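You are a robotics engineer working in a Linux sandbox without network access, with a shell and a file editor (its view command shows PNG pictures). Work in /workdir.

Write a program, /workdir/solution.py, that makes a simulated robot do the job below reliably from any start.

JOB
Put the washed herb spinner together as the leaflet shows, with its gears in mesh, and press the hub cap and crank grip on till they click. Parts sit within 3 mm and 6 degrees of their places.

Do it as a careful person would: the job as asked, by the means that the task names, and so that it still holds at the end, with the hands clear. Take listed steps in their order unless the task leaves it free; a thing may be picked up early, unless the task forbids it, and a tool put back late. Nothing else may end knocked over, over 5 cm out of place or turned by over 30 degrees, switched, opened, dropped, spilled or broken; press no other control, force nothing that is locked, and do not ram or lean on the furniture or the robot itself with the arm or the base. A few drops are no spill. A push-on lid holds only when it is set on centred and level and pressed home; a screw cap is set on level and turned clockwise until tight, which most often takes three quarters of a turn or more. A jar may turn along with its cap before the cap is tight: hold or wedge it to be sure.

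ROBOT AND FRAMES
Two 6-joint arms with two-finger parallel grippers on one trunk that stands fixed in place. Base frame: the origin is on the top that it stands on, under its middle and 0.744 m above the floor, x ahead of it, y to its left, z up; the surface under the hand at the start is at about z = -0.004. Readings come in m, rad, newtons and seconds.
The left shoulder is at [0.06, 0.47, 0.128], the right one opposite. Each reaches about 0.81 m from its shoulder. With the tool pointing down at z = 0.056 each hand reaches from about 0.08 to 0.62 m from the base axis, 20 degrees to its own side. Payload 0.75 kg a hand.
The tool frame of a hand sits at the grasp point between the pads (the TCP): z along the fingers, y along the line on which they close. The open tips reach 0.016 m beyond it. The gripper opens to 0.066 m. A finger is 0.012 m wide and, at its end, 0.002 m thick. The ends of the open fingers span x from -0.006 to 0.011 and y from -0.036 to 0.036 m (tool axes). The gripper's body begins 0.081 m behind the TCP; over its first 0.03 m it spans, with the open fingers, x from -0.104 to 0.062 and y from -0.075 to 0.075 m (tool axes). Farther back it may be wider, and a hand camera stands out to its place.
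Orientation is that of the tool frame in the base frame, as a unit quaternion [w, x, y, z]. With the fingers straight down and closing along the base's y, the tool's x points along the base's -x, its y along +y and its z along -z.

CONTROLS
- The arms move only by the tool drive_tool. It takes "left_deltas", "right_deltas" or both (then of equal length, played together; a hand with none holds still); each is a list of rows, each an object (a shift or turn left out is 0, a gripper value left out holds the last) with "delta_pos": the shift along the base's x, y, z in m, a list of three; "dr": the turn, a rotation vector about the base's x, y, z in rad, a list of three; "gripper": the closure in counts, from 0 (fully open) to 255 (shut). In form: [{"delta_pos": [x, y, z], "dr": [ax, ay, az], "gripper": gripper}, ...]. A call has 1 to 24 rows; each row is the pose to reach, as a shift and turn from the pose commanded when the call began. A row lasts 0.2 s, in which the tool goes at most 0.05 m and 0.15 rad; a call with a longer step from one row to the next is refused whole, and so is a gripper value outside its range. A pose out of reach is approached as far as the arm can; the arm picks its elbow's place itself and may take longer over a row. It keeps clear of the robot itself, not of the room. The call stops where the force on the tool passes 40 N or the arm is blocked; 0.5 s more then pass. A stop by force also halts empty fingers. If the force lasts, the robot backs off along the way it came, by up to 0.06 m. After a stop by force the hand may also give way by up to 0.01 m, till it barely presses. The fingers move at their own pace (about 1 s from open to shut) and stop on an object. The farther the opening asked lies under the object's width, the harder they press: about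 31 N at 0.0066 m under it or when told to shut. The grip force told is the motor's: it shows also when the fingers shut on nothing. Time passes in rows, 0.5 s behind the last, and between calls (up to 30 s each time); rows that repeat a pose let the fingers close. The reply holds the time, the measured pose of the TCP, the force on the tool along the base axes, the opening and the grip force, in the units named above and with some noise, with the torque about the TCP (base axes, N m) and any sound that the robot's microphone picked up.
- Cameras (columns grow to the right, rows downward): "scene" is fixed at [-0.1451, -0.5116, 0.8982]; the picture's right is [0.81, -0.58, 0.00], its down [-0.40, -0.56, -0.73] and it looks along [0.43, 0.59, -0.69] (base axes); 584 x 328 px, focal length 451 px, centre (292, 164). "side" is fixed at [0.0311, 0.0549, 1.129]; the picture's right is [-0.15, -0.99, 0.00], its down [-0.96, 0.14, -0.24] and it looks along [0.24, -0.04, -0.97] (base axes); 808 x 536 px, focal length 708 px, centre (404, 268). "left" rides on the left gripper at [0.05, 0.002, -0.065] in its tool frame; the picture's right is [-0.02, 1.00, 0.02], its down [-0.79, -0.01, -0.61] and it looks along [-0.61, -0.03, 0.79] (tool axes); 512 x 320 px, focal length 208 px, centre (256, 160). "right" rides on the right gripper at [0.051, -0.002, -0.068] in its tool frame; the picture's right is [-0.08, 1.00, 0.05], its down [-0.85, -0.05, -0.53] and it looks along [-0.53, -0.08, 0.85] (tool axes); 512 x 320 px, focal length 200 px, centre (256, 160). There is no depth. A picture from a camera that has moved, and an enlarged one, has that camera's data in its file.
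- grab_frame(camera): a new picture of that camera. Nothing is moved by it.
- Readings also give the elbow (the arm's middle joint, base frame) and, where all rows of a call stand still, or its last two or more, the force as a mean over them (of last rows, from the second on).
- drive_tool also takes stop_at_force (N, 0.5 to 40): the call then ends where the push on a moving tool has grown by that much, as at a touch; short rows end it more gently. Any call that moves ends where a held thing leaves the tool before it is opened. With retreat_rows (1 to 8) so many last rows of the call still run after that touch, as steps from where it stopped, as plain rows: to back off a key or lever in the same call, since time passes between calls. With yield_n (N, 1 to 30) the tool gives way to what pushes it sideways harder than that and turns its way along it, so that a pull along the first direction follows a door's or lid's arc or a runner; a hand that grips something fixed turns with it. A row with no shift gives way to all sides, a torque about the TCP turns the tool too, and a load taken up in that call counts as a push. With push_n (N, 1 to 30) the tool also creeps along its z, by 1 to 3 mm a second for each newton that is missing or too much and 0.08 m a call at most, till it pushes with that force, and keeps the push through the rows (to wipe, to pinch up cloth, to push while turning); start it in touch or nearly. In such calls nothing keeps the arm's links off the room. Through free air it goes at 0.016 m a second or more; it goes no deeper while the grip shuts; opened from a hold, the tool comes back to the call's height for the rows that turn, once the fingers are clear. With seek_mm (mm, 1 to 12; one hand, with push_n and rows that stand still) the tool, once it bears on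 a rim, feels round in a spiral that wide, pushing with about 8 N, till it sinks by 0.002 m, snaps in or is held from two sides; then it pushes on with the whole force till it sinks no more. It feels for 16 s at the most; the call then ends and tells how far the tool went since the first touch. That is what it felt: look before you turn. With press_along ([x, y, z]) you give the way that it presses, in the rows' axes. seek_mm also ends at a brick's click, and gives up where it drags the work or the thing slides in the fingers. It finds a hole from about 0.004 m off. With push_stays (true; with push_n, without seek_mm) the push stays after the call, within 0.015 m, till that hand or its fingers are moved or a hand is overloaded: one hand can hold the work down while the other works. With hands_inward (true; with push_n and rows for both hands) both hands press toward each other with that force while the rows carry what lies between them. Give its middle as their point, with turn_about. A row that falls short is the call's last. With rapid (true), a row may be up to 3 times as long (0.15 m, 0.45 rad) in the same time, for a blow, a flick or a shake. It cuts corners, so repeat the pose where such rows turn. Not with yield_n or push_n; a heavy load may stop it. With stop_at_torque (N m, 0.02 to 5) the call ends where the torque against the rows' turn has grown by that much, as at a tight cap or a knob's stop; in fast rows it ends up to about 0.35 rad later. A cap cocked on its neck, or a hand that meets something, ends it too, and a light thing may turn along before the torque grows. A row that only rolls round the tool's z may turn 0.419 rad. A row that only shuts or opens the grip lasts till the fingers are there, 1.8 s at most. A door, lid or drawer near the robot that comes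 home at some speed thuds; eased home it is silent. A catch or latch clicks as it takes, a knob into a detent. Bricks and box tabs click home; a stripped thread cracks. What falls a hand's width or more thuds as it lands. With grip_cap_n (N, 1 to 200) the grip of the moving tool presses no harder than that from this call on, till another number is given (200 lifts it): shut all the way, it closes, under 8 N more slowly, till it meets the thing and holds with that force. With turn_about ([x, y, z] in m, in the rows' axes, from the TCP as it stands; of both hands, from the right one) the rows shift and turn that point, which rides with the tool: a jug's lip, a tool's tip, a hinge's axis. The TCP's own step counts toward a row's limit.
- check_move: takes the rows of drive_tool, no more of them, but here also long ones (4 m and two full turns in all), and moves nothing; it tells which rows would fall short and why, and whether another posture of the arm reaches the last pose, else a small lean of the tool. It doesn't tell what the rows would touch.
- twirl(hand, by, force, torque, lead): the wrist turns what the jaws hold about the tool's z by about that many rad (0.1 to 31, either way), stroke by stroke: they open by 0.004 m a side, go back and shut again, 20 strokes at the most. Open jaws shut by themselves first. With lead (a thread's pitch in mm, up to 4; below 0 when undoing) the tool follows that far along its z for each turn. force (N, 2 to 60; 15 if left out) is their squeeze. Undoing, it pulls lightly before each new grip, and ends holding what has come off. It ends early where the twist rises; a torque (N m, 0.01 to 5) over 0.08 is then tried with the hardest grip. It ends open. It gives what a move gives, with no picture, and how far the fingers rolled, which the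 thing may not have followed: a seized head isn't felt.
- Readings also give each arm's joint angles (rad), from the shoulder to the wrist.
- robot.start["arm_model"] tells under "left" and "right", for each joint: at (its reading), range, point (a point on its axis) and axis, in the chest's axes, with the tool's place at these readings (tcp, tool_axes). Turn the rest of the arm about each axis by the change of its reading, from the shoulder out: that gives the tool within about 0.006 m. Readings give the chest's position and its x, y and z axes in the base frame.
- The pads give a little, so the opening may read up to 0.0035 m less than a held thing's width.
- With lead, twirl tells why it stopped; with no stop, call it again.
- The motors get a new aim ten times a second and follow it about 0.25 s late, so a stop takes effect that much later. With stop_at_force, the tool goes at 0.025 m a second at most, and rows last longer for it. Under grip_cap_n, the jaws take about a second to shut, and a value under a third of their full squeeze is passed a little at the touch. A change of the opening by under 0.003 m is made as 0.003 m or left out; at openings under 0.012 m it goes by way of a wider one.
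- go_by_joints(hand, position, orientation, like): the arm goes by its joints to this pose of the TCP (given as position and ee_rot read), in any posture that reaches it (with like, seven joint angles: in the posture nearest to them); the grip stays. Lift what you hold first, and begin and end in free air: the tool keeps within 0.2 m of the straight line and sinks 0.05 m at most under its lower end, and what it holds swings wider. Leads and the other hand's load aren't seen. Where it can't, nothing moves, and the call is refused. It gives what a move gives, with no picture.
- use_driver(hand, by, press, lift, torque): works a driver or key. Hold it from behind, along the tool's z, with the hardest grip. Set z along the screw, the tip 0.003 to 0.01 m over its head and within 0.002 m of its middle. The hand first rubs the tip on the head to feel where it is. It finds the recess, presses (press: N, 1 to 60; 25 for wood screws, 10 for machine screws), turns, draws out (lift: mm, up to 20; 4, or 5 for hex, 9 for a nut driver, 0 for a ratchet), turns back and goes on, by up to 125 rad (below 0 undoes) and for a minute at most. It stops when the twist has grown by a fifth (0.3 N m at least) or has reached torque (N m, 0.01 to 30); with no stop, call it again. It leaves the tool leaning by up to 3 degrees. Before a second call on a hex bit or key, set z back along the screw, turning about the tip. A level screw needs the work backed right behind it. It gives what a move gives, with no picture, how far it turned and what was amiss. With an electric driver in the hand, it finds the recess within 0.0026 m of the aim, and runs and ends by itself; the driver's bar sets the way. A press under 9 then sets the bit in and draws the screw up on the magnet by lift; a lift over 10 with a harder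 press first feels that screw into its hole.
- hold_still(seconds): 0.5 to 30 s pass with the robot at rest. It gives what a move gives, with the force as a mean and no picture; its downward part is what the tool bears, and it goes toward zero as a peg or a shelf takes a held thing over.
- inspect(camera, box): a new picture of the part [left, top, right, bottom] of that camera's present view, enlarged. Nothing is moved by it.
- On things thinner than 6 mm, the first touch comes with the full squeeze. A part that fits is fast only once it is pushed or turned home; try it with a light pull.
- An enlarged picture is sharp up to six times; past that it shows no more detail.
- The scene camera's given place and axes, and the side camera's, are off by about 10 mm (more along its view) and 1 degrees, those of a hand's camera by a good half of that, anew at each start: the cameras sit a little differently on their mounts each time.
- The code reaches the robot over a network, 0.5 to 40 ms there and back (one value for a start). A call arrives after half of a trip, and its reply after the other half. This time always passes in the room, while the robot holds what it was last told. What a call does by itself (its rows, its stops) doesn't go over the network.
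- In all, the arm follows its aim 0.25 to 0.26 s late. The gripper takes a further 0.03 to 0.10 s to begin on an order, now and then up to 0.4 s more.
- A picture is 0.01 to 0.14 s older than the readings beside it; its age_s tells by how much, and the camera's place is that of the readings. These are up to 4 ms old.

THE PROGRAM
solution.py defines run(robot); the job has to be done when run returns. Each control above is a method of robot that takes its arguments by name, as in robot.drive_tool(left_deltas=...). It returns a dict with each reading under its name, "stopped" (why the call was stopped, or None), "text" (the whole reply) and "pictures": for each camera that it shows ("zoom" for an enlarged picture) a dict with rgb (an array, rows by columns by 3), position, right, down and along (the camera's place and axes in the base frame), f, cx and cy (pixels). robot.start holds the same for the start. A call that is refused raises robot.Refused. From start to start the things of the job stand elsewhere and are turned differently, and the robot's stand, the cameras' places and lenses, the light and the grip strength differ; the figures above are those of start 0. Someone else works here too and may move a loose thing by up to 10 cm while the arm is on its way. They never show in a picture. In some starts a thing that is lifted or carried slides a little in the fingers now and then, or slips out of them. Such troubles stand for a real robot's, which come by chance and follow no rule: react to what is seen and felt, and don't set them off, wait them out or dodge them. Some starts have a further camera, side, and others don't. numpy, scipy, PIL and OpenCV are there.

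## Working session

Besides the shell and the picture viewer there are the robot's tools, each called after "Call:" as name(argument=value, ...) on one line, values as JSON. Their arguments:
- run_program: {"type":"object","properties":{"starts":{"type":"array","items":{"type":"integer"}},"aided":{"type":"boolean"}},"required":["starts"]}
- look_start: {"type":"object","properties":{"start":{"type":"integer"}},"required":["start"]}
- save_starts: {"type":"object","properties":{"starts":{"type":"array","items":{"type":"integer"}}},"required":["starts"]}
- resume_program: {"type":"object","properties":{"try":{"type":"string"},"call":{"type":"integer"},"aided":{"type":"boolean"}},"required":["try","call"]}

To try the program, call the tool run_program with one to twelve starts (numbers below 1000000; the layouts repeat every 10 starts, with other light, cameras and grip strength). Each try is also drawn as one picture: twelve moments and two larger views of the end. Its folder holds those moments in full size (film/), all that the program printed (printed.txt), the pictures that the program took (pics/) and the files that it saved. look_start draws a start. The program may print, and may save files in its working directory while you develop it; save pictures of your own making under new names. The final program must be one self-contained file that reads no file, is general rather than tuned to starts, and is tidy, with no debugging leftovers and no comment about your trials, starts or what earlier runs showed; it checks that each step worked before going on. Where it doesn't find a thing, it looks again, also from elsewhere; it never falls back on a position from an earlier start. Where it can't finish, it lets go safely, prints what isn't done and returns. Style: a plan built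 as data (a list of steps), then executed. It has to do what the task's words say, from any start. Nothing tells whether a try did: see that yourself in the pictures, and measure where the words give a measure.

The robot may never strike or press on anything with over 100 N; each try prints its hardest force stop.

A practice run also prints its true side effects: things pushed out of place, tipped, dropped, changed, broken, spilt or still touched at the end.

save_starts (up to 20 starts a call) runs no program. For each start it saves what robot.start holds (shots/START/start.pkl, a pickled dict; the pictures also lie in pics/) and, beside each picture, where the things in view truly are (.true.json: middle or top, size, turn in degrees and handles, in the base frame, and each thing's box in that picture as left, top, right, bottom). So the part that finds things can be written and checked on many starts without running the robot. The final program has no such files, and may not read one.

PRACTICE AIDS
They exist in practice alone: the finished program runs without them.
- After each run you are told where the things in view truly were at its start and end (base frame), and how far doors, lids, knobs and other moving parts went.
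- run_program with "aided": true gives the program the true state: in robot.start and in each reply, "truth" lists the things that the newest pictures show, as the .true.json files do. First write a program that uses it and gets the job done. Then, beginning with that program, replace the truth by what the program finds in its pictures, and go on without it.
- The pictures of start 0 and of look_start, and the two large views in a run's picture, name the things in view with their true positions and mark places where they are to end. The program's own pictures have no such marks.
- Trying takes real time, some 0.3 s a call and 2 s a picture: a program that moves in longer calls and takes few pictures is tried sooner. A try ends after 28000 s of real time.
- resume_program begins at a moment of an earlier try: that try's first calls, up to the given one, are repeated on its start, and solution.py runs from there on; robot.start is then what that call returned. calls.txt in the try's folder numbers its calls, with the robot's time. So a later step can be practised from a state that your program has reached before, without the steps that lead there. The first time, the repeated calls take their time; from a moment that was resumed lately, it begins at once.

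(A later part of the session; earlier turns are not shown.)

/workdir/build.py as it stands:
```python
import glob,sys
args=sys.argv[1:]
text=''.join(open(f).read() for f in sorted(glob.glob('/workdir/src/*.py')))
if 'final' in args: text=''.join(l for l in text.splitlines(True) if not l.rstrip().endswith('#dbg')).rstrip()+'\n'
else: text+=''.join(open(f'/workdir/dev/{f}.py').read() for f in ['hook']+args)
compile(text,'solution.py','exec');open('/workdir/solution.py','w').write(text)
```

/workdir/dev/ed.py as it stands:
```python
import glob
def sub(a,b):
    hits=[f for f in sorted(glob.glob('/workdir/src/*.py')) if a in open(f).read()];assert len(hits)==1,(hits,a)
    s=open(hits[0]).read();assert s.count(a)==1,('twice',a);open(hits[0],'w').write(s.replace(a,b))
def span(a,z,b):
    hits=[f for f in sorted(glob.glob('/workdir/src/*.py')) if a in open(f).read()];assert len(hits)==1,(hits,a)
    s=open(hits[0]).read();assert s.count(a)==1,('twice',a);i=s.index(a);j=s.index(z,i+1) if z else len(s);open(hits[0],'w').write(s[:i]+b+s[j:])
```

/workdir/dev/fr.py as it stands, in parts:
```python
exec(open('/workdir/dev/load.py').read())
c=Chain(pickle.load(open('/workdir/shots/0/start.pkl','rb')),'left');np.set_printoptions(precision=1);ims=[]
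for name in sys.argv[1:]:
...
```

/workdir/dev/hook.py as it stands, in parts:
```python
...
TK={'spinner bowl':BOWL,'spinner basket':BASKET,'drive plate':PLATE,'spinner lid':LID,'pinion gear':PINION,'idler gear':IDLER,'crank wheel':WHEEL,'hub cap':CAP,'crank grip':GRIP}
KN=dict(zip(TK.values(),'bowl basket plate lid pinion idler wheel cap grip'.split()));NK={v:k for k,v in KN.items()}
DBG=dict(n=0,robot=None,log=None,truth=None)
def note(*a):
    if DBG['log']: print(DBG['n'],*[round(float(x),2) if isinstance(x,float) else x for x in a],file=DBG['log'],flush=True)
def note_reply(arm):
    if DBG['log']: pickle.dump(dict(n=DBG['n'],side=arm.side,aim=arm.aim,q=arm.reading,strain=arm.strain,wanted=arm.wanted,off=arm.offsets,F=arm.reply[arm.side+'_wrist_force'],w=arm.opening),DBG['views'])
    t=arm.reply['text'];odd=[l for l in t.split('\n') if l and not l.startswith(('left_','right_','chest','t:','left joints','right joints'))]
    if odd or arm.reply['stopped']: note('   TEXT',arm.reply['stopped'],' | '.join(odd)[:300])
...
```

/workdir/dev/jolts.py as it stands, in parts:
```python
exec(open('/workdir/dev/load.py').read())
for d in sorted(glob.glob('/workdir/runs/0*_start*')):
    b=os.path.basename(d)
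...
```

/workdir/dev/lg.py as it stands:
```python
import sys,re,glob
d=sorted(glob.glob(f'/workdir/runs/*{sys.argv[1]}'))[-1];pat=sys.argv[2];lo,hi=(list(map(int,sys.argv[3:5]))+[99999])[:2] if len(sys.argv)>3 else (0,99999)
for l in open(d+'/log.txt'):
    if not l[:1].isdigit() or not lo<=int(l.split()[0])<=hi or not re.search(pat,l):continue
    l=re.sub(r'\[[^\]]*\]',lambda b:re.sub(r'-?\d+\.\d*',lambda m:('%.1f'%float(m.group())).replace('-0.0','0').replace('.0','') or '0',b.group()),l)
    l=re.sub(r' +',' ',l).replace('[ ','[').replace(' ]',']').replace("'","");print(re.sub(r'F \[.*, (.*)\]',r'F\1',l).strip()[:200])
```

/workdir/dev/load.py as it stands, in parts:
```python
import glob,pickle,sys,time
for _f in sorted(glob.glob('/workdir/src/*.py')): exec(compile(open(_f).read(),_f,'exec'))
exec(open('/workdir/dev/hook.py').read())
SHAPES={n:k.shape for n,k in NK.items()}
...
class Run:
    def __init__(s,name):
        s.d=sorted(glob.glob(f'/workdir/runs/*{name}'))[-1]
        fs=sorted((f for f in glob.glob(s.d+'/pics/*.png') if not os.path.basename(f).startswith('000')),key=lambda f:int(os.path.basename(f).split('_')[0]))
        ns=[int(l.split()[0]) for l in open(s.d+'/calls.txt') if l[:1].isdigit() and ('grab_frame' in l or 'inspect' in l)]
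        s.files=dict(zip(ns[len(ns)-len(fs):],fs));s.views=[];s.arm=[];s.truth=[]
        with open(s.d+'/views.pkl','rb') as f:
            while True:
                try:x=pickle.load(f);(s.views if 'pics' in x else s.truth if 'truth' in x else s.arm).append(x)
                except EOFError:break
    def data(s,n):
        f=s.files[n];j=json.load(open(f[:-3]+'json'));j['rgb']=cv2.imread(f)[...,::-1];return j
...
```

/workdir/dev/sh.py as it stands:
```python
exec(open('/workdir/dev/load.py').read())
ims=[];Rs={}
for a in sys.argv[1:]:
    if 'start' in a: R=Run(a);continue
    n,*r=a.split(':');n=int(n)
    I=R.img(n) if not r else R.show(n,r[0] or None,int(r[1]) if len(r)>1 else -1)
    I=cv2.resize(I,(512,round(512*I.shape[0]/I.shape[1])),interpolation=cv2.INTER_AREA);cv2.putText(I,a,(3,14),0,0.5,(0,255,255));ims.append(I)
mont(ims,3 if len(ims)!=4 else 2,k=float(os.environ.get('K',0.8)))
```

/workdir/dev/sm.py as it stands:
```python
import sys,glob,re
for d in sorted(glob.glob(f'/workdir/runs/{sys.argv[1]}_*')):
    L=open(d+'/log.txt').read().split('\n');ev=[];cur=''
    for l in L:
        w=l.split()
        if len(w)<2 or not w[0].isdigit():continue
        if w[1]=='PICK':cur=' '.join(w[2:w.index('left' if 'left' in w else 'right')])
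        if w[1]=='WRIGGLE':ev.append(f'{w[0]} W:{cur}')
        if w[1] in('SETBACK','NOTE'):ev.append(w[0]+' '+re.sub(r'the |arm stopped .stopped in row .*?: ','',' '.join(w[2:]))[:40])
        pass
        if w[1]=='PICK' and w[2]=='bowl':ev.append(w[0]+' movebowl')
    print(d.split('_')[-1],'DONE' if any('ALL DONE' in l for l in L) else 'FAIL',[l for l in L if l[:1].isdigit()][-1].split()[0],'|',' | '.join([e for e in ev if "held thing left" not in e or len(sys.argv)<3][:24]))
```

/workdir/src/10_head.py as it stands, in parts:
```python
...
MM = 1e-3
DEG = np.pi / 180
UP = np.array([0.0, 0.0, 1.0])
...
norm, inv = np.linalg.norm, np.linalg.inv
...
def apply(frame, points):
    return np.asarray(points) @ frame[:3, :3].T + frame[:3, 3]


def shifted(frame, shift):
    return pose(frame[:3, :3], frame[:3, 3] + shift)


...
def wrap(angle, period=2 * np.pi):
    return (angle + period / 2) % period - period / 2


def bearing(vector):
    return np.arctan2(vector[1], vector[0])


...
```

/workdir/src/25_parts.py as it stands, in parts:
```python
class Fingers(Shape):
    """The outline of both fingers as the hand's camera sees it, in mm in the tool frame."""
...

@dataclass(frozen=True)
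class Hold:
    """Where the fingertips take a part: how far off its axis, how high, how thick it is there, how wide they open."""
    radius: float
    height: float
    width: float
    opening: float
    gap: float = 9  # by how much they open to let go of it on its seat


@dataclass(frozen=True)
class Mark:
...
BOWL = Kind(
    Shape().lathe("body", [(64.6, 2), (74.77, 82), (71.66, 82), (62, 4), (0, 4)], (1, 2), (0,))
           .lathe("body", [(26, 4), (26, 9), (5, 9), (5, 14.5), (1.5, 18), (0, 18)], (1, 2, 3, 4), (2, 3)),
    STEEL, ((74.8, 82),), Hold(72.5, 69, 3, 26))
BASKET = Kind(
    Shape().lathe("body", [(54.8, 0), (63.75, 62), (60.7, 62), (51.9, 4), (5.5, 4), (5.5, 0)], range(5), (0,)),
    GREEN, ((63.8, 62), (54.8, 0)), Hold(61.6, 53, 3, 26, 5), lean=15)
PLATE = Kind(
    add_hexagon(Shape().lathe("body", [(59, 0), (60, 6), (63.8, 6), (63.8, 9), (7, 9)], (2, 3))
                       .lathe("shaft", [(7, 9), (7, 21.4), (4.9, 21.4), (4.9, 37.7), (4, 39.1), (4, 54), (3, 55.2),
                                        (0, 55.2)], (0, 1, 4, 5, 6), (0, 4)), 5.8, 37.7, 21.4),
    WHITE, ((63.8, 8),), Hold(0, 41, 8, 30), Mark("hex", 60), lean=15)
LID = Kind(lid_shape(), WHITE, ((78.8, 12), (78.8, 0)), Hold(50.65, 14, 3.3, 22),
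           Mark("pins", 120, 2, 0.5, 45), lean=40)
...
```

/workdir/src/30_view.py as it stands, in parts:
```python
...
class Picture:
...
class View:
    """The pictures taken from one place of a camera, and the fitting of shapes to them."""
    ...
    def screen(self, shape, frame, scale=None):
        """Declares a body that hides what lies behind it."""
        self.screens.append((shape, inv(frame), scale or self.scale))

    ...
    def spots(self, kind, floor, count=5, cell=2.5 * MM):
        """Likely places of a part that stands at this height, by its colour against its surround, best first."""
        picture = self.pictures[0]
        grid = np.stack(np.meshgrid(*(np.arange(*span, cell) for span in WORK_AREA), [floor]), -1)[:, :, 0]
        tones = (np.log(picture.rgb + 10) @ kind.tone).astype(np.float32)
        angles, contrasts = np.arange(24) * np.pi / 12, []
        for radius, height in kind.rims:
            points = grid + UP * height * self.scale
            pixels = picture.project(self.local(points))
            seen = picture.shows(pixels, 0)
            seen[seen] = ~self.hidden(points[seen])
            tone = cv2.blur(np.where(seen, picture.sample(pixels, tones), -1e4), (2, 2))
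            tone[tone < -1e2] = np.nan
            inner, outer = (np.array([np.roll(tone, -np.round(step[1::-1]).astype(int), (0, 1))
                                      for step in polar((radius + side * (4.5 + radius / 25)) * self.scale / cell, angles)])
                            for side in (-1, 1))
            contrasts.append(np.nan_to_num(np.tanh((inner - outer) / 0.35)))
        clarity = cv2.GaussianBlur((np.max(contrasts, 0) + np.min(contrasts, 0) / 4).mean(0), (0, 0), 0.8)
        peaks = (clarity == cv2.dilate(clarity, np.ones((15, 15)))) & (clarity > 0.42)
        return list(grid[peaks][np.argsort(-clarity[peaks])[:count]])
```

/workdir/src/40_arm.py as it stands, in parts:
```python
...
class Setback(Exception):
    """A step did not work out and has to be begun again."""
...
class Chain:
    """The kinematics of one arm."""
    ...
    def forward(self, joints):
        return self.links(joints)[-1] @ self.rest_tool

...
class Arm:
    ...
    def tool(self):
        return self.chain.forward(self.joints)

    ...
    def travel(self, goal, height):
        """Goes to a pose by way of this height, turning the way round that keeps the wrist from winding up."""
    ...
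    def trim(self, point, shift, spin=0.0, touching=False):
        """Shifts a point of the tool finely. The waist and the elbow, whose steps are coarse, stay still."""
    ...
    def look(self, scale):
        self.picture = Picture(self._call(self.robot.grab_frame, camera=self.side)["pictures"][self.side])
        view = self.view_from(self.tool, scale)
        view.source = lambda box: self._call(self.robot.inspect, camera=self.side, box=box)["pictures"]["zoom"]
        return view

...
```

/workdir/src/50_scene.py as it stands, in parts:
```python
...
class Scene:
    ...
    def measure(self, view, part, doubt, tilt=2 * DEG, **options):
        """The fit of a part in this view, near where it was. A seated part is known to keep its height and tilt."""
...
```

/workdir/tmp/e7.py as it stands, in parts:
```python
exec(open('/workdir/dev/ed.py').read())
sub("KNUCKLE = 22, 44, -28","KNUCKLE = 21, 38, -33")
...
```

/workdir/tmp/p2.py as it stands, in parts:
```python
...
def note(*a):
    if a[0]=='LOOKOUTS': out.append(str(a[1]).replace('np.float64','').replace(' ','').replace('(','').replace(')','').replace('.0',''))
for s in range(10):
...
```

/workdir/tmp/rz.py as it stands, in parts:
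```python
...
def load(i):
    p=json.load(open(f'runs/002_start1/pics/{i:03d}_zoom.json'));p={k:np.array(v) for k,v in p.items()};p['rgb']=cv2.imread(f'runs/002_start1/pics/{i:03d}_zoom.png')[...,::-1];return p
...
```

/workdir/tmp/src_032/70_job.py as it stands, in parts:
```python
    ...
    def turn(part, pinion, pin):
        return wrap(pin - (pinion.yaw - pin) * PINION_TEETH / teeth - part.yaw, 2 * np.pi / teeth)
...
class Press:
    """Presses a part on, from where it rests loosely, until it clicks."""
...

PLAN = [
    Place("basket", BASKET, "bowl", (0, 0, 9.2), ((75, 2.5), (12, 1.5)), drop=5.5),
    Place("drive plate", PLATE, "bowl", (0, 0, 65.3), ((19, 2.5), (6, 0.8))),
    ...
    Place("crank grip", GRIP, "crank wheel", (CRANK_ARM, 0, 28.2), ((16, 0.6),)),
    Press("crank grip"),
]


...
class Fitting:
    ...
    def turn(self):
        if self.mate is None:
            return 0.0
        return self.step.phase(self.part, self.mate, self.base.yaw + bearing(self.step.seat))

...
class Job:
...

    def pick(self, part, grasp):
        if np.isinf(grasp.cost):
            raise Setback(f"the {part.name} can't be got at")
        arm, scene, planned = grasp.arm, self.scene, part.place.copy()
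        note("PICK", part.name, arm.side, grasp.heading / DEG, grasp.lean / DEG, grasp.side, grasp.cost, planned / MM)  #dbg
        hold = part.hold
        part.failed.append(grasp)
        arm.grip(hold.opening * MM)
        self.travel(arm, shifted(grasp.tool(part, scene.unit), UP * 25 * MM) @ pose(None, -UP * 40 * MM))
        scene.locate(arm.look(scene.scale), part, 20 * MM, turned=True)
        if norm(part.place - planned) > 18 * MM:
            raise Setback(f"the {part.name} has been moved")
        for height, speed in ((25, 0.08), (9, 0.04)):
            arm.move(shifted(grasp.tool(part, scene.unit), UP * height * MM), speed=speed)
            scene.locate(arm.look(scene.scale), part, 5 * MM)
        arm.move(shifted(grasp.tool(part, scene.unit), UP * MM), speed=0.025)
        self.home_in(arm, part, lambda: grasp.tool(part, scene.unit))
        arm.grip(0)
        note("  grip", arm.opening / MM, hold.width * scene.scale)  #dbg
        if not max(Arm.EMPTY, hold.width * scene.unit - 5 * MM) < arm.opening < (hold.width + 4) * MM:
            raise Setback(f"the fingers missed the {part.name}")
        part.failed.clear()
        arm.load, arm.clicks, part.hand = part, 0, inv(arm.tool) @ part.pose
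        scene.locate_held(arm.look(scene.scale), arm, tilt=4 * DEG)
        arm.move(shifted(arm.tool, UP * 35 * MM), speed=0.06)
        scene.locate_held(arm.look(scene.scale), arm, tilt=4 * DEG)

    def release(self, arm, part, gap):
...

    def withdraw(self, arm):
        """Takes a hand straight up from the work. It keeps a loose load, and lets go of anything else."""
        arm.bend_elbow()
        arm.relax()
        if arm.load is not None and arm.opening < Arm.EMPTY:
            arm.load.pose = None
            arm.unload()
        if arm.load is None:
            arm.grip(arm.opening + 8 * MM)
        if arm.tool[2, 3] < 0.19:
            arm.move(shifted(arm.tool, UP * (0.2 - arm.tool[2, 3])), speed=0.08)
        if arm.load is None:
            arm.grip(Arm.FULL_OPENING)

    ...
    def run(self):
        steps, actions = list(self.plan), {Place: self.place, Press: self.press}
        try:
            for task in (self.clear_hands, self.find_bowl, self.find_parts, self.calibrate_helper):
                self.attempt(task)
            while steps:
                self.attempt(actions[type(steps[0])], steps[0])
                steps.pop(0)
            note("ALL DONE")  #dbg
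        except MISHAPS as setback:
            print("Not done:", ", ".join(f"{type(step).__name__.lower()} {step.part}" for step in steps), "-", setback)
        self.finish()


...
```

```bash
cd /workdir && cat > dev/hexplay.py <<'EOF'
exec(open('/workdir/dev/load.py').read())
for d in sorted(sum((glob.glob(f'/workdir/runs/{a}_*') for a in sys.argv[1:]),[])):
    r=Run(os.path.basename(d));L=[l.split() for l in open(d+'/log.txt')]
    marks=[(int(w[0]),w[2][:4]) for w in L if len(w)>2 and w[1]=='CHECK' and w[2] not in('basket','drive','lid')]+[(99999,'end')]
    out=[]
    for n,name in marks:
        cur={}
        for t in r.truth:
            if t['n']>n:break
            for x in t['truth']:cur[x['name']]=x
        if 'pinion gear' not in cur: continue
        g=lambda k:cur[k]['yaw']
        out.append('%s %.0f'%(name,wrap(g('pinion gear')-g('drive plate'),60))+(' (w%.1f p%.0f l%.0f)'%(g('crank wheel'),g('drive plate'),g('spinner lid')) if name in('cran','hub','end') else ''))
    print(os.path.basename(d)[9:],'|'.join(out))
EOF
python dev/hexplay.py 026 027; python - <<'EOF'
exec(open('/workdir/dev/load.py').read())
r=Run('027_start90');print([t for t in r.truth[-1]['truth']][:2]);print([x['name'] for x in r.truth[-1]['truth']])
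EOF
```

```text
70 pini -1|idle -1|idle -1|idle 6|cran 7 (w171.0 p-113 l-111)|hub 7 (w171.0 p-114 l-110)|cran 7 (w172.0 p-114 l-110)|end 7 (w172.0 p-114 l-110)
77 pini 0|idle 5|idle 6|idle 6|cran 6 (w-134.0 p-118 l151)|hub 5 (w-134.0 p-118 l151)|cran 5 (w-133.0 p-118 l151)|end 5 (w-134.0 p-118 l151)
78 pini 0|idle 0|idle 0|idle 0|cran 3 (w-141.0 p-107 l-60)|hub 3 (w-141.0 p-107 l-60)|cran 3 (w-142.0 p-107 l-60)|end 3 (w-142.0 p-107 l-60)
79 pini 1|idle 1|idle 0|idle 0|cran 0 (w-13.0 p-120 l-57)|hub 0 (w-13.0 p-120 l-57)|cran 0 (w-13.0 p-120 l-57)|end 0 (w-13.0 p-120 l-57)
80 pini -1|idle -1|idle -1|idle -1|cran -1 (w-113.0 p-128 l-91)|hub -1 (w-113.0 p-128 l-91)|cran -1 (w-111.0 p-128 l-91)|end -1 (w-111.0 p-128 l-91)
81 end -10 (w-125.0 p-89 l-67)
82 end 17 (w-61.0 p-104 l-126)
83 pini 0|idle 0|idle 1|idle 2|cran 2 (w-119.0 p-85 l-151)|hub 3 (w-119.0 p-87 l-151)|cran 3 (w-116.0 p-87 l-151)|end 3 (w-116.0 p-87 l-150)
84 pini 2|idle 1|idle 1|idle 0|cran 0 (w-144.0 p-109 l-83)|hub 0 (w-144.0 p-109 l-83)|cran 0 (w-143.0 p-109 l-83)|end 0 (w-143.0 p-109 l-83)
85 pini 1|idle -1|idle 0|idle 0|cran 0 (w-163.0 p-90 l-74)|hub 0 (w-163.0 p-90 l-74)|cran 0 (w-163.0 p-90 l-74)|end 0 (w-163.0 p-90 l-74)
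81 pini -2|idle -3|idle -2|idle -2|cran -2 (w-142.0 p-104 l-28)|hub -2 (w-142.0 p-104 l-28)|cran -8 (w-139.0 p-104 l-27)|end -8 (w-139.0 p-104 l-27)
82 pini -8|idle -6|idle -4|idle -4|cran -4 (w69.0 p-92 l-127)|hub -5 (w70.0 p-92 l-127)|cran 4 (w68.0 p-92 l-126)|end 4 (w68.0 p-92 l-126)
86 pini 0|idle 1|idle 1|idle 1|cran 0 (w-149.0 p-89 l-96)|hub 0 (w-149.0 p-89 l-96)|cran 0 (w-150.0 p-89 l-96)|end 0 (w-150.0 p-89 l-96)
87 pini -1|idle 0|idle 0|idle 0|cran 0 (w-138.0 p-118 l153)|hub 1 (w-138.0 p-118 l153)|cran 1 (w-138.0 p-118 l153)|end 1 (w-139.0 p-118 l153)
88 pini 0|idle 0|idle -1|idle 0|cran 0 (w-140.0 p-106 l-61)|hub 0 (w-140.0 p-107 l-61)|cran 0 (w-141.0 p-107 l-61)|end 0 (w-141.0 p-107 l-61)
89 pini 0|idle 0|idle 4|idle 4|cran 7 (w12.0 p-120 l-55)|hub 8 (w12.0 p-120 l-55)|cran 8 (w13.0 p-120 l-55)|end 8 (w13.0 p-120 l-55)
90 pini 1|idle 1|idle 1|idle 0|cran 1 (w-112.0 p-128 l-90)|hub 1 (w-112.0 p-128 l-90)|cran 1 (w-112.0 p-128 l-90)|end 1 (w-112.0 p-128 l-90)
91 pini 2|idle 2|idle 1|idle 1|cran 1 (w-142.0 p-98 l-38)|hub 1 (w-142.0 p-98 l-38)|cran 8 (w-144.0 p-98 l-38)|end 8 (w-144.0 p-98 l-38)
92 pini 1|idle 2|idle 1|idle -9|cran -7 (w75.0 p-95 l-111)|hub -6 (w76.0 p-96 l-110)|cran -6 (w76.0 p-97 l-110)|end -6 (w76.0 p-97 l-110)
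93 pini 0|idle 0|idle 1|idle 1|cran 1 (w-120.0 p-85 l-152)|hub 1 (w-120.0 p-85 l-152)|cran 1 (w-118.0 p-85 l-152)|end 1 (w-118.0 p-85 l-152)
[{'name': 'spinner bowl', 'centre': [0.38, 0.183, 0.036], 'size': [0.144, 0.144, 0.079], 'yaw': -63.0, 'tilt': 0, 'foot_top_z': [-0.004, 0.075]}, {'name': 'spinner basket', 'centre': [0.38, 0.183, 0.035], 'size': [0.124, 0.124, 0.06], 'yaw': -116.0, 'tilt': 0, 'foot_top_z': [0.005, 0.065]}]
['spinner bowl', 'spinner basket', 'drive plate', 'spinner lid', 'pinion gear', 'idler gear', 'idler gear', 'idler gear', 'crank wheel', 'hub cap', 'crank grip']
```

```bash
cd /workdir && sed -i "s/if l and not l.startswith(('left_'/if l and not l.startswith(('stops so far','left_'/" dev/hook.py && cat > tmp/e.py <<'EOF'
exec(open('/workdir/dev/ed.py').read())
sub('''PLAN = [
''','''@dataclass(frozen=True)
class Turn:
    """Turns a part until another follows through the gears, then back to the middle of its play. Angles are in degrees."""
    part: str
    follower: str
    forth: float
    back: float


PLAN = [
''')
sub('''    Press("crank grip"),
''','''    Press("crank grip"),
    Turn("hub cap", "crank grip", forth=55, back=8.5),
''')
sub('''    def pick(self, part, grasp):
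''','''    def take_hold(self, part, grasp):
''')
sub('''        part.failed.clear()
''','''        part.failed.clear()

    def pick(self, part, grasp):
        arm, scene = grasp.arm, self.scene
        self.take_hold(part, grasp)
''')
sub('''    def withdraw(self, arm):
''','''    def turn(self, step):
        arm, scene = self.fitter, self.scene
        part, follower = scene.parts[step.part], scene.parts[step.follower]

        def crank_angle():
            view = arm.look(scene.scale)
            hub, crank = (scene.measure(view, each, 9 * MM, tilt=DEG, depth=MM).pose for each in (part, follower))
            return bearing(crank[:3, 3] - hub[:3, 3])

        grasp = self.planner.grasp(part, [arm], 0, lean_cost=0.0)
        above = shifted(grasp.tool(part, scene.unit), UP * 65 * MM)
        self.travel(arm, above)
        before = crank_angle()
        self.take_hold(part, grasp)
        for angle in (step.forth, -step.back):
            arm.trim(arm.tool[:3, 3], np.zeros(3), angle * DEG, touching=True)
            arm.look(scene.scale); note("TURNED", angle); note_all()  #dbg
        self.withdraw(arm)
        self.travel(arm, above)
        followed = wrap(before - crank_angle())
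        note("FOLLOWED", followed / DEG); note_all()  #dbg
        if followed < 3 * DEG:
            raise Setback(f"the {follower.name} does not follow the {part.name}")

    def withdraw(self, arm):
''')
sub('''{Place: self.place, Press: self.press}''','''{Place: self.place, Press: self.press, Turn: self.turn}''')
open('/workdir/dev/hook.py','a').write('''
def note_all():
    c={t['name']:t for t in DBG['truth'] or []}
    if 'pinion gear' in c and 'drive plate' in c: note('   YAWS','hex',wrap(c['pinion gear']['yaw']-c['drive plate']['yaw'],60),*[f"{KN[TK[t['name']]]}{t['yaw']:.0f}/{t.get('tilt')}" for t in DBG['truth'] if t['name'] in TK])
''')
EOF
python tmp/e.py && python build.py && python dev/lg.py 035_start112 'ERR|move|trim|WRIG|PICK' 280 297 | cut -c1-150 | head -20
```

```text
280 ERR lid [0.3 1 11.9] tilt [0.1 -0.5] turn 0.0 up 0.58
281 trim [-0.7 -0.3 0] 0.0 miss [-0.7 0.7 -0.6]
284 ERR lid [-0.5 0.3 11.6] tilt [-0.1 -0.8] turn 0.0 up -0.57
285 trim [0 0 -7] 0.0 miss [1.8 -0.2 2.8]
288 ERR lid [1.2 0.8 7.7] tilt [0 -0.8] turn 0.0 up 2.8
289 move left [0 0 -6.5 0 0 0] miss [0.3 -0.3 1.5 -0.4 -0.2 -0.2] W [0.8 0.9 0.9 0.4 0.7 0.8]
292 ERR lid [0.8 -0.3 0.8] tilt [-0.3 0.1] turn 0.0 up 1.52
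293 move left [0.3 -0.3 1.5 -0.4 -0.2 -0.2] miss [-0.8 0.1 0 -0.2 -0.1 -0.3] W [0.8 0.9 0.9 0.4 0.7 0.8]
295 move left [0 0 28 0 0 0] miss [-0.4 -1.8 -6.4 0.2 0.9 0.1] W [0.8 0.9 0.9 0.4 0.7 0.8]
296 move left [50.1 14.1 0 25.3 14.9 36.3] miss [-1.6 1.1 -1.2 -0.9 1 0] W [0.8 0.9 0.9 0.4 0.7 0.8]
```

Call:
run_program(starts=[111,99], aided=true)

```text
start 111: the program ran to its end; ended at 684 s after 995 calls; force stops 0; side effects: none; picture: runs/036_start111/film.png
truly, at the start (base frame, m): spinner bowl middle [0.424, 0.183, 0.036], turned -88.0 degrees; spinner basket middle [0.486, 0.329, 0.026], turned -93.0 degrees; drive plate middle [0.259, 0.361, 0.023], turned -89.0 degrees; spinner lid middle [0.442, -0.026, 0.009], turned -67.0 degrees; pinion gear middle [0.239, 0.217, 0.005], turned -39.0 degrees; idler gear middle [0.301, 0.171, 0.005], turned -76.0 degrees; idler gear middle [0.378, -0.138, 0.005], turned -70.0 degrees; idler gear middle [0.328, -0.107, 0.005], turned -89.0 degrees; crank wheel middle [0.292, 0.002, 0.017], turned -125.0 degrees; hub cap middle [0.2, 0.08, 0.003], turned 124.0 degrees; crank grip middle [0.421, 0.446, 0.009], turned 71.0 degrees; filter housing middle [0.347, -0.214, 0.059], turned 82.0 degrees; filter housing middle [0.22, -0.261, 0.059], turned 47.0 degrees; filter housing middle [0.476, -0.217, 0.059], turned 61.0 degrees; orange lolly stick middle [0.308, 0.632, 0.044], turned -87.0 degrees; purple lolly stick middle [0.233, 0.628, 0.044], turned -87.0 degrees
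truly, at the end (base frame, m): spinner bowl middle [0.424, 0.183, 0.036], turned -89.0 degrees; spinner basket middle [0.424, 0.183, 0.035], turned -75.0 degrees; drive plate middle [0.425, 0.182, 0.086], turned -71.0 degrees; spinner lid middle [0.425, 0.182, 0.081], turned -43.0 degrees; pinion gear middle [0.425, 0.182, 0.089], turned 41.0 degrees; idler gear middle [0.444, 0.164, 0.089], turned -135.0 degrees; idler gear middle [0.431, 0.208, 0.089], turned 133.0 degrees; idler gear middle [0.4, 0.174, 0.089], turned 81.0 degrees; crank wheel middle [0.425, 0.182, 0.101], turned -144.0 degrees; hub cap middle [0.425, 0.182, 0.111], turned -144.0 degrees; crank grip middle [0.397, 0.161, 0.12], turned -72.0 degrees; carbon cartridge middle [0.285, -0.332, 0.042], turned -43.0 degrees; orange lolly stick middle [0.308, 0.632, 0.044], turned -87.0 degrees; purple lolly stick middle [0.233, 0.628, 0.044], turned -87.0 degrees; resin cartridge middle [0.375, -0.335, 0.042], turned -136.0 degrees; green lolly stick middle [0.383, 0.636, 0.044], turned -87.0 degrees

start 99: the program ran to its end; ended at 642 s after 916 calls; force stops 0; side effects: none; picture: runs/036_start99/film.png
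truly, at the start (base frame, m): spinner bowl middle [0.38, 0.207, 0.034], turned -101.0 degrees; spinner basket middle [0.279, 0.39, 0.025], turned -108.0 degrees; drive plate middle [0.471, 0.399, 0.021], turned -90.0 degrees; spinner lid middle [0.458, 0.006, 0.008], turned -87.0 degrees; pinion gear middle [0.253, 0.084, 0.004], turned -62.0 degrees; idler gear middle [0.409, -0.142, 0.004], turned -124.0 degrees; idler gear middle [0.226, 0.155, 0.004], turned -93.0 degrees; idler gear middle [0.306, 0.505, 0.004], turned -68.0 degrees; crank wheel middle [0.305, -0.021, 0.016], turned -60.0 degrees; hub cap middle [0.162, 0.23, 0.002], turned 72.0 degrees; crank grip middle [0.332, -0.162, 0.009], turned 95.0 degrees; green lolly stick middle [0.445, 0.613, 0.043], turned -104.0 degrees; orange lolly stick middle [0.372, 0.632, 0.043], turned -104.0 degrees; purple lolly stick middle [0.3, 0.651, 0.043], turned -104.0 degrees; filter housing middle [0.249, -0.27, 0.061], turned 99.0 degrees; filter housing middle [0.397, -0.255, 0.061], turned 96.0 degrees
truly, at the end (base frame, m): spinner bowl middle [0.38, 0.206, 0.034], turned -100.0 degrees; spinner basket middle [0.381, 0.205, 0.033], turned -83.0 degrees; drive plate middle [0.381, 0.205, 0.083], turned -74.0 degrees; spinner lid middle [0.381, 0.205, 0.078], turned -58.0 degrees; pinion gear middle [0.381, 0.205, 0.085], turned -23.0 degrees; idler gear middle [0.356, 0.204, 0.085], turned 36.0 degrees; idler gear middle [0.393, 0.228, 0.085], turned -80.0 degrees; idler gear middle [0.395, 0.184, 0.085], turned -131.0 degrees; crank wheel middle [0.382, 0.205, 0.097], turned 3.0 degrees; hub cap middle [0.381, 0.205, 0.106], turned 149.0 degrees; crank grip middle [0.416, 0.207, 0.115], turned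 -66.0 degrees; carbon cartridge middle [0.296, -0.388, 0.041], turned -45.0 degrees; seal ring middle [0.199, -0.464, 0.01], turned -84.0 degrees; purple lolly stick middle [0.3, 0.651, 0.043], turned -104.0 degrees; resin cartridge middle [0.321, -0.318, 0.041], turned -72.0 degrees; orange lolly stick middle [0.372, 0.632, 0.043], turned -104.0 degrees
```

```bash
cd /workdir && python dev/sm.py 036; python dev/hexplay.py 036; for d in runs/036_*; do grep -E 'TURNED|FOLLOWED|YAWS' $d/log.txt | head -14 | cut -c1-200; done
```

```text
start111 DONE 995 | 
start99 DONE 916 | 832 W:crank grip
111 pini -1|idle 0|idle 1|idle 1|cran 1 (w-139.0 p-105 l-44)|hub 1 (w-139.0 p-105 l-44)|cran 0 (w-135.0 p-105 l-44)|end -8 (w-144.0 p-71 l-43)
99 pini 0|idle 0|idle -1|idle -1|cran 0 (w11.0 p-120 l-58)|hub -1 (w11.0 p-120 l-58)|cran -1 (w11.0 p-120 l-58)|end -9 (w3.0 p-74 l-58)
970 TURNED 55
970    YAWS hex -11.0 bowl-89/0 basket-69/1 plate-64/1 lid-43/0 pinion45/1 idler-135/0 idler133/0 idler81/0 wheel-143/0 cap-136/0 grip-72/0
972 TURNED -8.5
972    YAWS hex -8.0 bowl-89/0 basket-75/0 plate-71/0 lid-43/0 pinion41/0 idler-135/0 idler133/0 idler81/0 wheel-144/0 cap-144/0 grip-72/0
980 FOLLOWED 8.95
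980    YAWS hex -8.0 bowl-89/0 basket-75/0 plate-71/0 lid-43/0 pinion41/0 idler-135/0 idler133/0 idler81/0 wheel-144/0 cap-144/0 grip-72/0
891 TURNED 55
891    YAWS hex -14.0 bowl-100/0 basket-75/0 plate-67/0 lid-58/0 pinion-21/0 idler37/0 idler-80/0 idler-131/0 wheel3/0 cap157/0 grip-65/0
893 TURNED -8.5
893    YAWS hex -9.0 bowl-100/0 basket-83/0 plate-74/0 lid-58/0 pinion-23/0 idler36/0 idler-80/0 idler-131/0 wheel3/0 cap149/0 grip-66/0
901 FOLLOWED 7.36
901    YAWS hex -9.0 bowl-100/0 basket-83/0 plate-74/0 lid-58/0 pinion-23/0 idler36/0 idler-80/0 idler-131/0 wheel3/0 cap149/0 grip-66/0
```

```bash
cd /workdir && cat > tmp/e.py <<'EOF'
exec(open('/workdir/dev/ed.py').read())
span('''    """Turns a part until another follows''','PLAN = [','''    """Tries the gears: turns a part to and fro, and sees that another follows."""
    part: str
    follower: str
    swings: tuple  # in degrees; they dwindle, so that the gears end in the middle of their play


''')
sub('forth=55, back=8.5','(65, -48, 31, -26, 21, -16, 6)')
sub('for angle in (step.forth, -step.back):','for angle in step.swings:')
EOF
python tmp/e.py; cat > dev/lidtip.py <<'EOF'
exec(open('/workdir/dev/load.py').read())
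c=Chain(pickle.load(open('/workdir/shots/0/start.pkl','rb')),'left');rows=[]
for d in sorted(glob.glob('/workdir/runs/0*_start*')):
    b=os.path.basename(d)
    if int(b[:3])<int(sys.argv[1]) or not os.path.exists(d+'/views.pkl'):continue
    L=[l.split() for l in open(d+'/log.txt')];e=[int(w[0]) for w in L if len(w)>2 and w[1]=='ERR' and w[2]=='lid']
    if not e: continue
    r=Run(b);n=e[-1];V=[x for x in r.views if x['n']<=n and x['items'][0][0]=='lid'][-1];A=[a for a in r.arm if a['side']=='left'];a=[a for a in A if a['n']<=n][-1]
    T=inv(V['items'][0][1])@c.forward(a['q']+a['off']);P=apply(T,np.array([[-2,0,16],[7.3,0,16]])*MM)/MM
    nx=[x for x in A if x['n']>n][:3]
    if len(nx)<3: continue
    op=[i for i,x in enumerate(nx) if x['w']>0.005]
    if not op or op[0]==0: jump=-1
    else: jump=norm(c.forward(nx[op[0]]['q'])[:3,3]-c.forward(nx[op[0]-1]['q'])[:3,3])/MM
    rows.append((round(P[:,2].min()-12*V['scale'],1),b.replace('start',''),round(jump,1),round(np.arccos(-T[2,2])/DEG)))
rows.sort();print(len(rows),'clearance quantiles',np.percentile([r[0] for r in rows],[0,10,50,90,100]))
print([r for r in rows if r[2]>0.9 or r[2]<0 or r[1] in('035_112','026_82')])
EOF
python dev/lidtip.py 21 | sed 's/np.float64//g' | cut -c1-1500; python - <<'EOF'
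exec(open('/workdir/dev/load.py').read())
c=Chain(pickle.load(open('/workdir/shots/0/start.pkl','rb')),'left');r=Run('035_start112')
for a in r.arm:
    if 284<a['n']<297: print(a['n'],c.forward(a['q'])[:3,3]/MM,a['F'],round(a['w']/MM,1))
EOF
python dev/sh.py 035_start112 286 290 297
```

```text
82 clearance quantiles [-1.   -0.39  0.65  2.17  7.3 ]
[((-1.0), '032_97', (1.8), 1), ((-0.9), '023_67', (1.0), 1), ((-0.8), '023_61', (1.4), 15), ((-0.6), '024_73', (2.6), 0), ((-0.5), '021_57', (2.0), 1), ((-0.5), '022_52', (2.2), 30), ((-0.5), '027_87', (3.0), 0), ((-0.4), '031_75', (2.4), 29), ((-0.3), '035_112', (4.6), 29), ((-0.1), '021_59', (1.0), 14), ((-0.1), '026_79', (1.2), 15), ((-0.0), '021_54', (2.3), 42), ((0.1), '024_64', (2.4), 0), ((0.1), '026_80', (1.5), 29), ((0.1), '026_82', (1.0), 30), ((0.1), '027_82', (1.8), 30), ((0.1), '035_106', (3.2), 30), ((0.1), '035_109', (1.0), 15), ((0.2), '032_100', (1.0), 29), ((0.2), '032_95', (1.0), 31), ((0.2), '035_104', (1.4), 41), ((0.3), '021_53', (1.5), 1), ((0.3), '024_74', (2.0), 40), ((0.3), '035_115', (1.7), 31), ((0.4), '023_69', (2.1), 16), ((0.4), '024_71', (2.1), 14), ((0.5), '027_93', (1.9), 1), ((0.5), '035_108', (1.4), 31), ((0.6), '023_68', (2.4), 29), ((0.6), '035_105', (1.4), 29), ((0.7), '022_60', (1.0), 30), ((0.7), '023_66', (1.4), 29), ((0.7), '027_90', (2.3), 29), ((0.7), '032_99', (1.9), 14), ((0.8), '023_65', (2.7), 30), ((0.8), '026_78', (1.5), 29), ((1.0), '026_85', (2.1), 29), ((1.0), '031_73', (1.2), 1), ((1.0), '031_80', (2.7), 30), ((1.2), '021_56', (2.3), 1), ((1.3), '034_94', (1.4), 39), ((1.3), '036_99', (1.5), 15), ((1.4), '024_75', (3.1), 31), ((1.4), '034_98', (1.3), 28), ((1.5), '031_71', (1.4), 15), ((1.6), '024_76', (1.2), 30), ((1.6), '035_114', (1.1), 40), ((1.8), '026_83', (1.5), 1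), ((1.8), '035_111', (1.7), 15), ((1.9), '027_88', 
285 [403.3  149.18 108.31] [0.2, 0.4, 1.8] 1.9
289 [401.79 149.   100.57] [0.2, -1.0, 3.8] 1.9
293 [400.99 149.11 100.61] [5.9, -6.5, -1.5] 1.9
294 [400.03 147.15 104.7 ] [0.3, -0.7, 1.9] 10.9
295 [399.61 145.54 126.37] [0.9, -1.1, -4.5] 10.9
296 [447.77 162.41 153.41] [-8.7, 7.1, -2.1] 10.9
```

View /workdir/tmp/a.png

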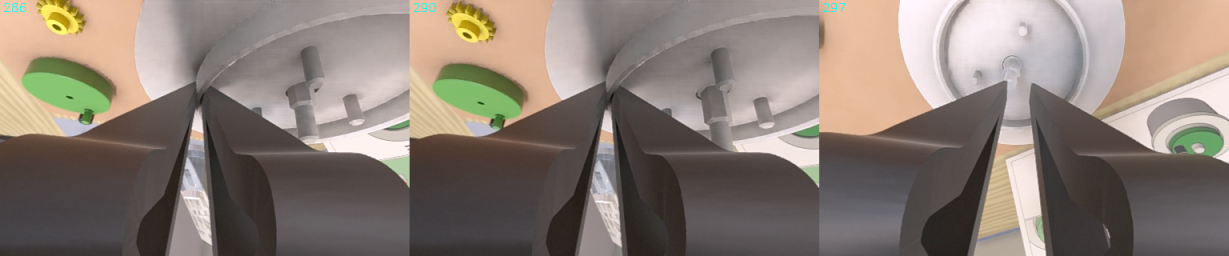

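```bash
cd /workdir && sed -i 's/Hold(50.65, 14, 3.3, 22)/Hold(50.65, 15.8, 3.3, 22)/' src/25_parts.py; python dev/sh.py 034_start94 414:pinion 478:pinion 486:pinion 034_start96 1123:grip 034_start101 282 034_start95 160; python dev/lg.py 034_start96 'spot grip' 1004 1124 | awk '$5>0.25' | cut -c1-120 | head; grep -h "see pinion\|spot pinion" runs/035*/log.txt | grep teeth | sed 's/.*teeth: \([0-9.]*\).*/\1/' | sort -n | awk '{a[NR]=$1} END {print a[int(NR*.02)],a[int(NR*.1)],a[int(NR*.5)],a[int(NR*.9)]}'
```

```text
1038 spot grip 0.0 0.32 104 off 566 [639.4 37.4 -1.7] [-1.7 -0.4]
1097 spot grip 0.0 0.41 28 off 581 [664.2 33.7 -7.1] [0.4 0.5]
1105 spot grip 0.0 0.27 137 off 547 [621.6 49.6 -2] [0.7 0.6]
31 42 349 470
```

View /workdir/tmp/a.png

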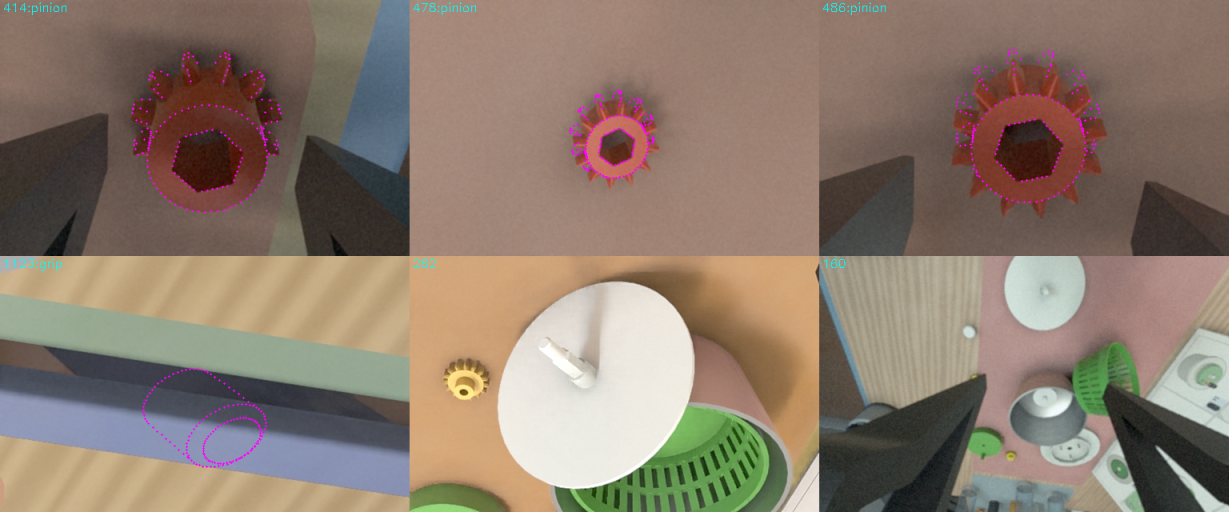

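```bash
cd /workdir && cat >> dev/load.py <<'EOF'
CH=Chain(pickle.load(open('/workdir/shots/0/start.pkl','rb')),'left')
def frames(r,lo,hi):
    "views of the left hand's whole frames between two calls"
    A=[a for a in r.arm if a['side']=='left'];T=lambda n:(lambda a:CH.forward(a['q']+a['off']))([a for a in A if a['n']<=n][-1])
    x=[x for x in r.views if x['n']<=hi and 'left' in r.files[x['pics'][0]]][-1];mount=inv(T(x['n']))@x['camera']
    for n,f in r.files.items():
        if lo<=n<=hi and 'left' in os.path.basename(f):
            v=View(Picture(r.data(n)),T(n)@mount,x['scale']);v.screen(Fingers(0.066),T(n),MM);v.zoom=lambda *a:None;yield n,v
def lastpose(r,kind,n): return [x for x in r.views if x['n']<=n and x['tag']=='see' and x['items'][0][0]==kind][-1]['items'][0][1]
EOF
cat > tmp/t3.py <<'EOF'
exec(open('/workdir/dev/load.py').read().replace("for _f in","for _f in",1))
exec(open('/workdir/src/30_view.py').read().replace('clarity > 0.42','clarity > 0.12').replace('return list(grid[peaks][np.argsort(-clarity[peaks])[:count]])','o=np.argsort(-clarity[peaks])[:count];return list(zip(clarity[peaks][o],grid[peaks][o]))'))
for name,lo,hi,kind,c in [('034_start101',276,322,PLATE,(0.366,0.247)),('034_start95',150,196,BASKET,(0.481,0.197))]:
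    r=Run(name);B=lastpose(r,'bowl',lo)
    for n,v in frames(r,lo,hi):
        v.screen(BOWL.shape,B)
        print(n,v.camera[:3,3].round(2),[[(round(float(k),2),round(norm(p[:2]-c)/MM)) for k,p in v.spots(kind,z) if norm(p[:2]-c)<0.09] for z in (-0.005,0.05 if kind is PLATE else 0.02)])
EOF
python tmp/t3.py; grep -h "see pinion\|spot pinion" runs/035*/log.txt | grep -o "teeth': [0-9.]*" | cut -d' ' -f2 | sort -n | awk '{a[NR]=$1} END {print a[int(NR*.05)],a[int(NR*.1)],a[int(NR*.2)],a[int(NR*.5)],a[int(NR*.9)]}';  grep -h "spot pinion" runs/03[25]*/log.txt | awk '$5>0.55' | grep -o "teeth': [0-9.]*" | cut -d' ' -f2 | sort -n | tr '\n' ' '
```

```text
277 [0.34 0.33 0.3 ] [[(0.64, 59)], [(0.93, 40)]]
281 [0.34 0.46 0.31] [[(0.56, 52)], [(0.77, 47), (0.75, 26)]]
284 [0.34 0.59 0.31] [[(0.54, 56)], [(0.61, 79), (0.57, 28), (0.56, 37)]]
286 [0.35 0.2  0.31] [[], []]
289 [0.34 0.33 0.31] [[(0.65, 59)], [(0.91, 41)]]
291 [0.34 0.46 0.31] [[(0.55, 55)], [(0.76, 26), (0.75, 46)]]
293 [0.34 0.59 0.31] [[(0.54, 56)], [(0.6, 71), (0.56, 26)]]
295 [0.34 0.2  0.31] [[], []]
297 [0.31 0.11 0.31] [[], []]
302 [0.23 0.12 0.3 ] [[], []]
305 [0.41 0.23 0.31] [[], []]
307 [0.24 0.31 0.31] [[(0.6, 54), (0.5, 83)], [(0.82, 36)]]
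309 [0.43 0.39 0.31] [[], [(0.5, 55)]]
311 [0.27 0.52 0.31] [[(0.6, 52)], [(0.78, 14), (0.63, 68)]]
314 [0.43 0.54 0.31] [[(0.47, 57)], [(0.57, 37)]]
316 [0.35 0.68 0.31] [[(0.5, 55)], [(0.54, 72), (0.48, 35)]]
321 [0.41 0.19 0.26] [[], []]
157 [0.34 0.34 0.32] [[(0.75, 3)], [(0.81, 9)]]
160 [0.34 0.34 0.32] [[(0.74, 3)], [(0.81, 9)]]
163 [0.34 0.47 0.32] [[(0.62, 41), (0.6, 8)], [(0.73, 4)]]
165 [0.34 0.6  0.31] [[(0.69, 34), (0.66, 26)], [(0.82, 12), (0.5, 65)]]
169 [0.34 0.22 0.32] [[(0.62, 25), (0.62, 27), (0.62, 60)], [(0.65, 7), (0.61, 36)]]
173 [0.31 0.12 0.32] [[], []]
175 [0.23 0.13 0.32] [[], []]
177 [0.41 0.24 0.32] [[(0.84, 14), (0.83, 9), (0.54, 60)], [(0.93, 9)]]
181 [0.23 0.32 0.32] [[(0.79, 34), (0.49, 17)], [(0.72, 12), (0.45, 36)]]
183 [0.42 0.4  0.32] [[(0.81, 7), (0.55, 82)], [(0.95, 5), (0.54, 56)]]
186 [0.27 0.53 0.32] [[(0.54, 40)], [(0.57, 5)]]
188 [0.43 0.56 0.32] [[(0.74, 28), (0.72, 18)], [(0.85, 4), (0.64, 88)]]
191 [0.35 0.69 0.32] [[(0.65, 40), (0.58, 36)], [(0.81, 10)]]
195 [0.34 0.15 0.27] [[(0.63, 45), (0.62, 5)], [(0.73, 30), (0.62, 25), (0.43, 76)]]
0.05 0.06 0.1 0.42 0.48
0.35 0.36 0.37 0.38 0.39 0.4 0.4 0.41 0.41 0.42 0.43 0.43 0.43 0.44 0.44 0.44 0.44 0.45 0.45 0.45 0.46 0.47 
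```

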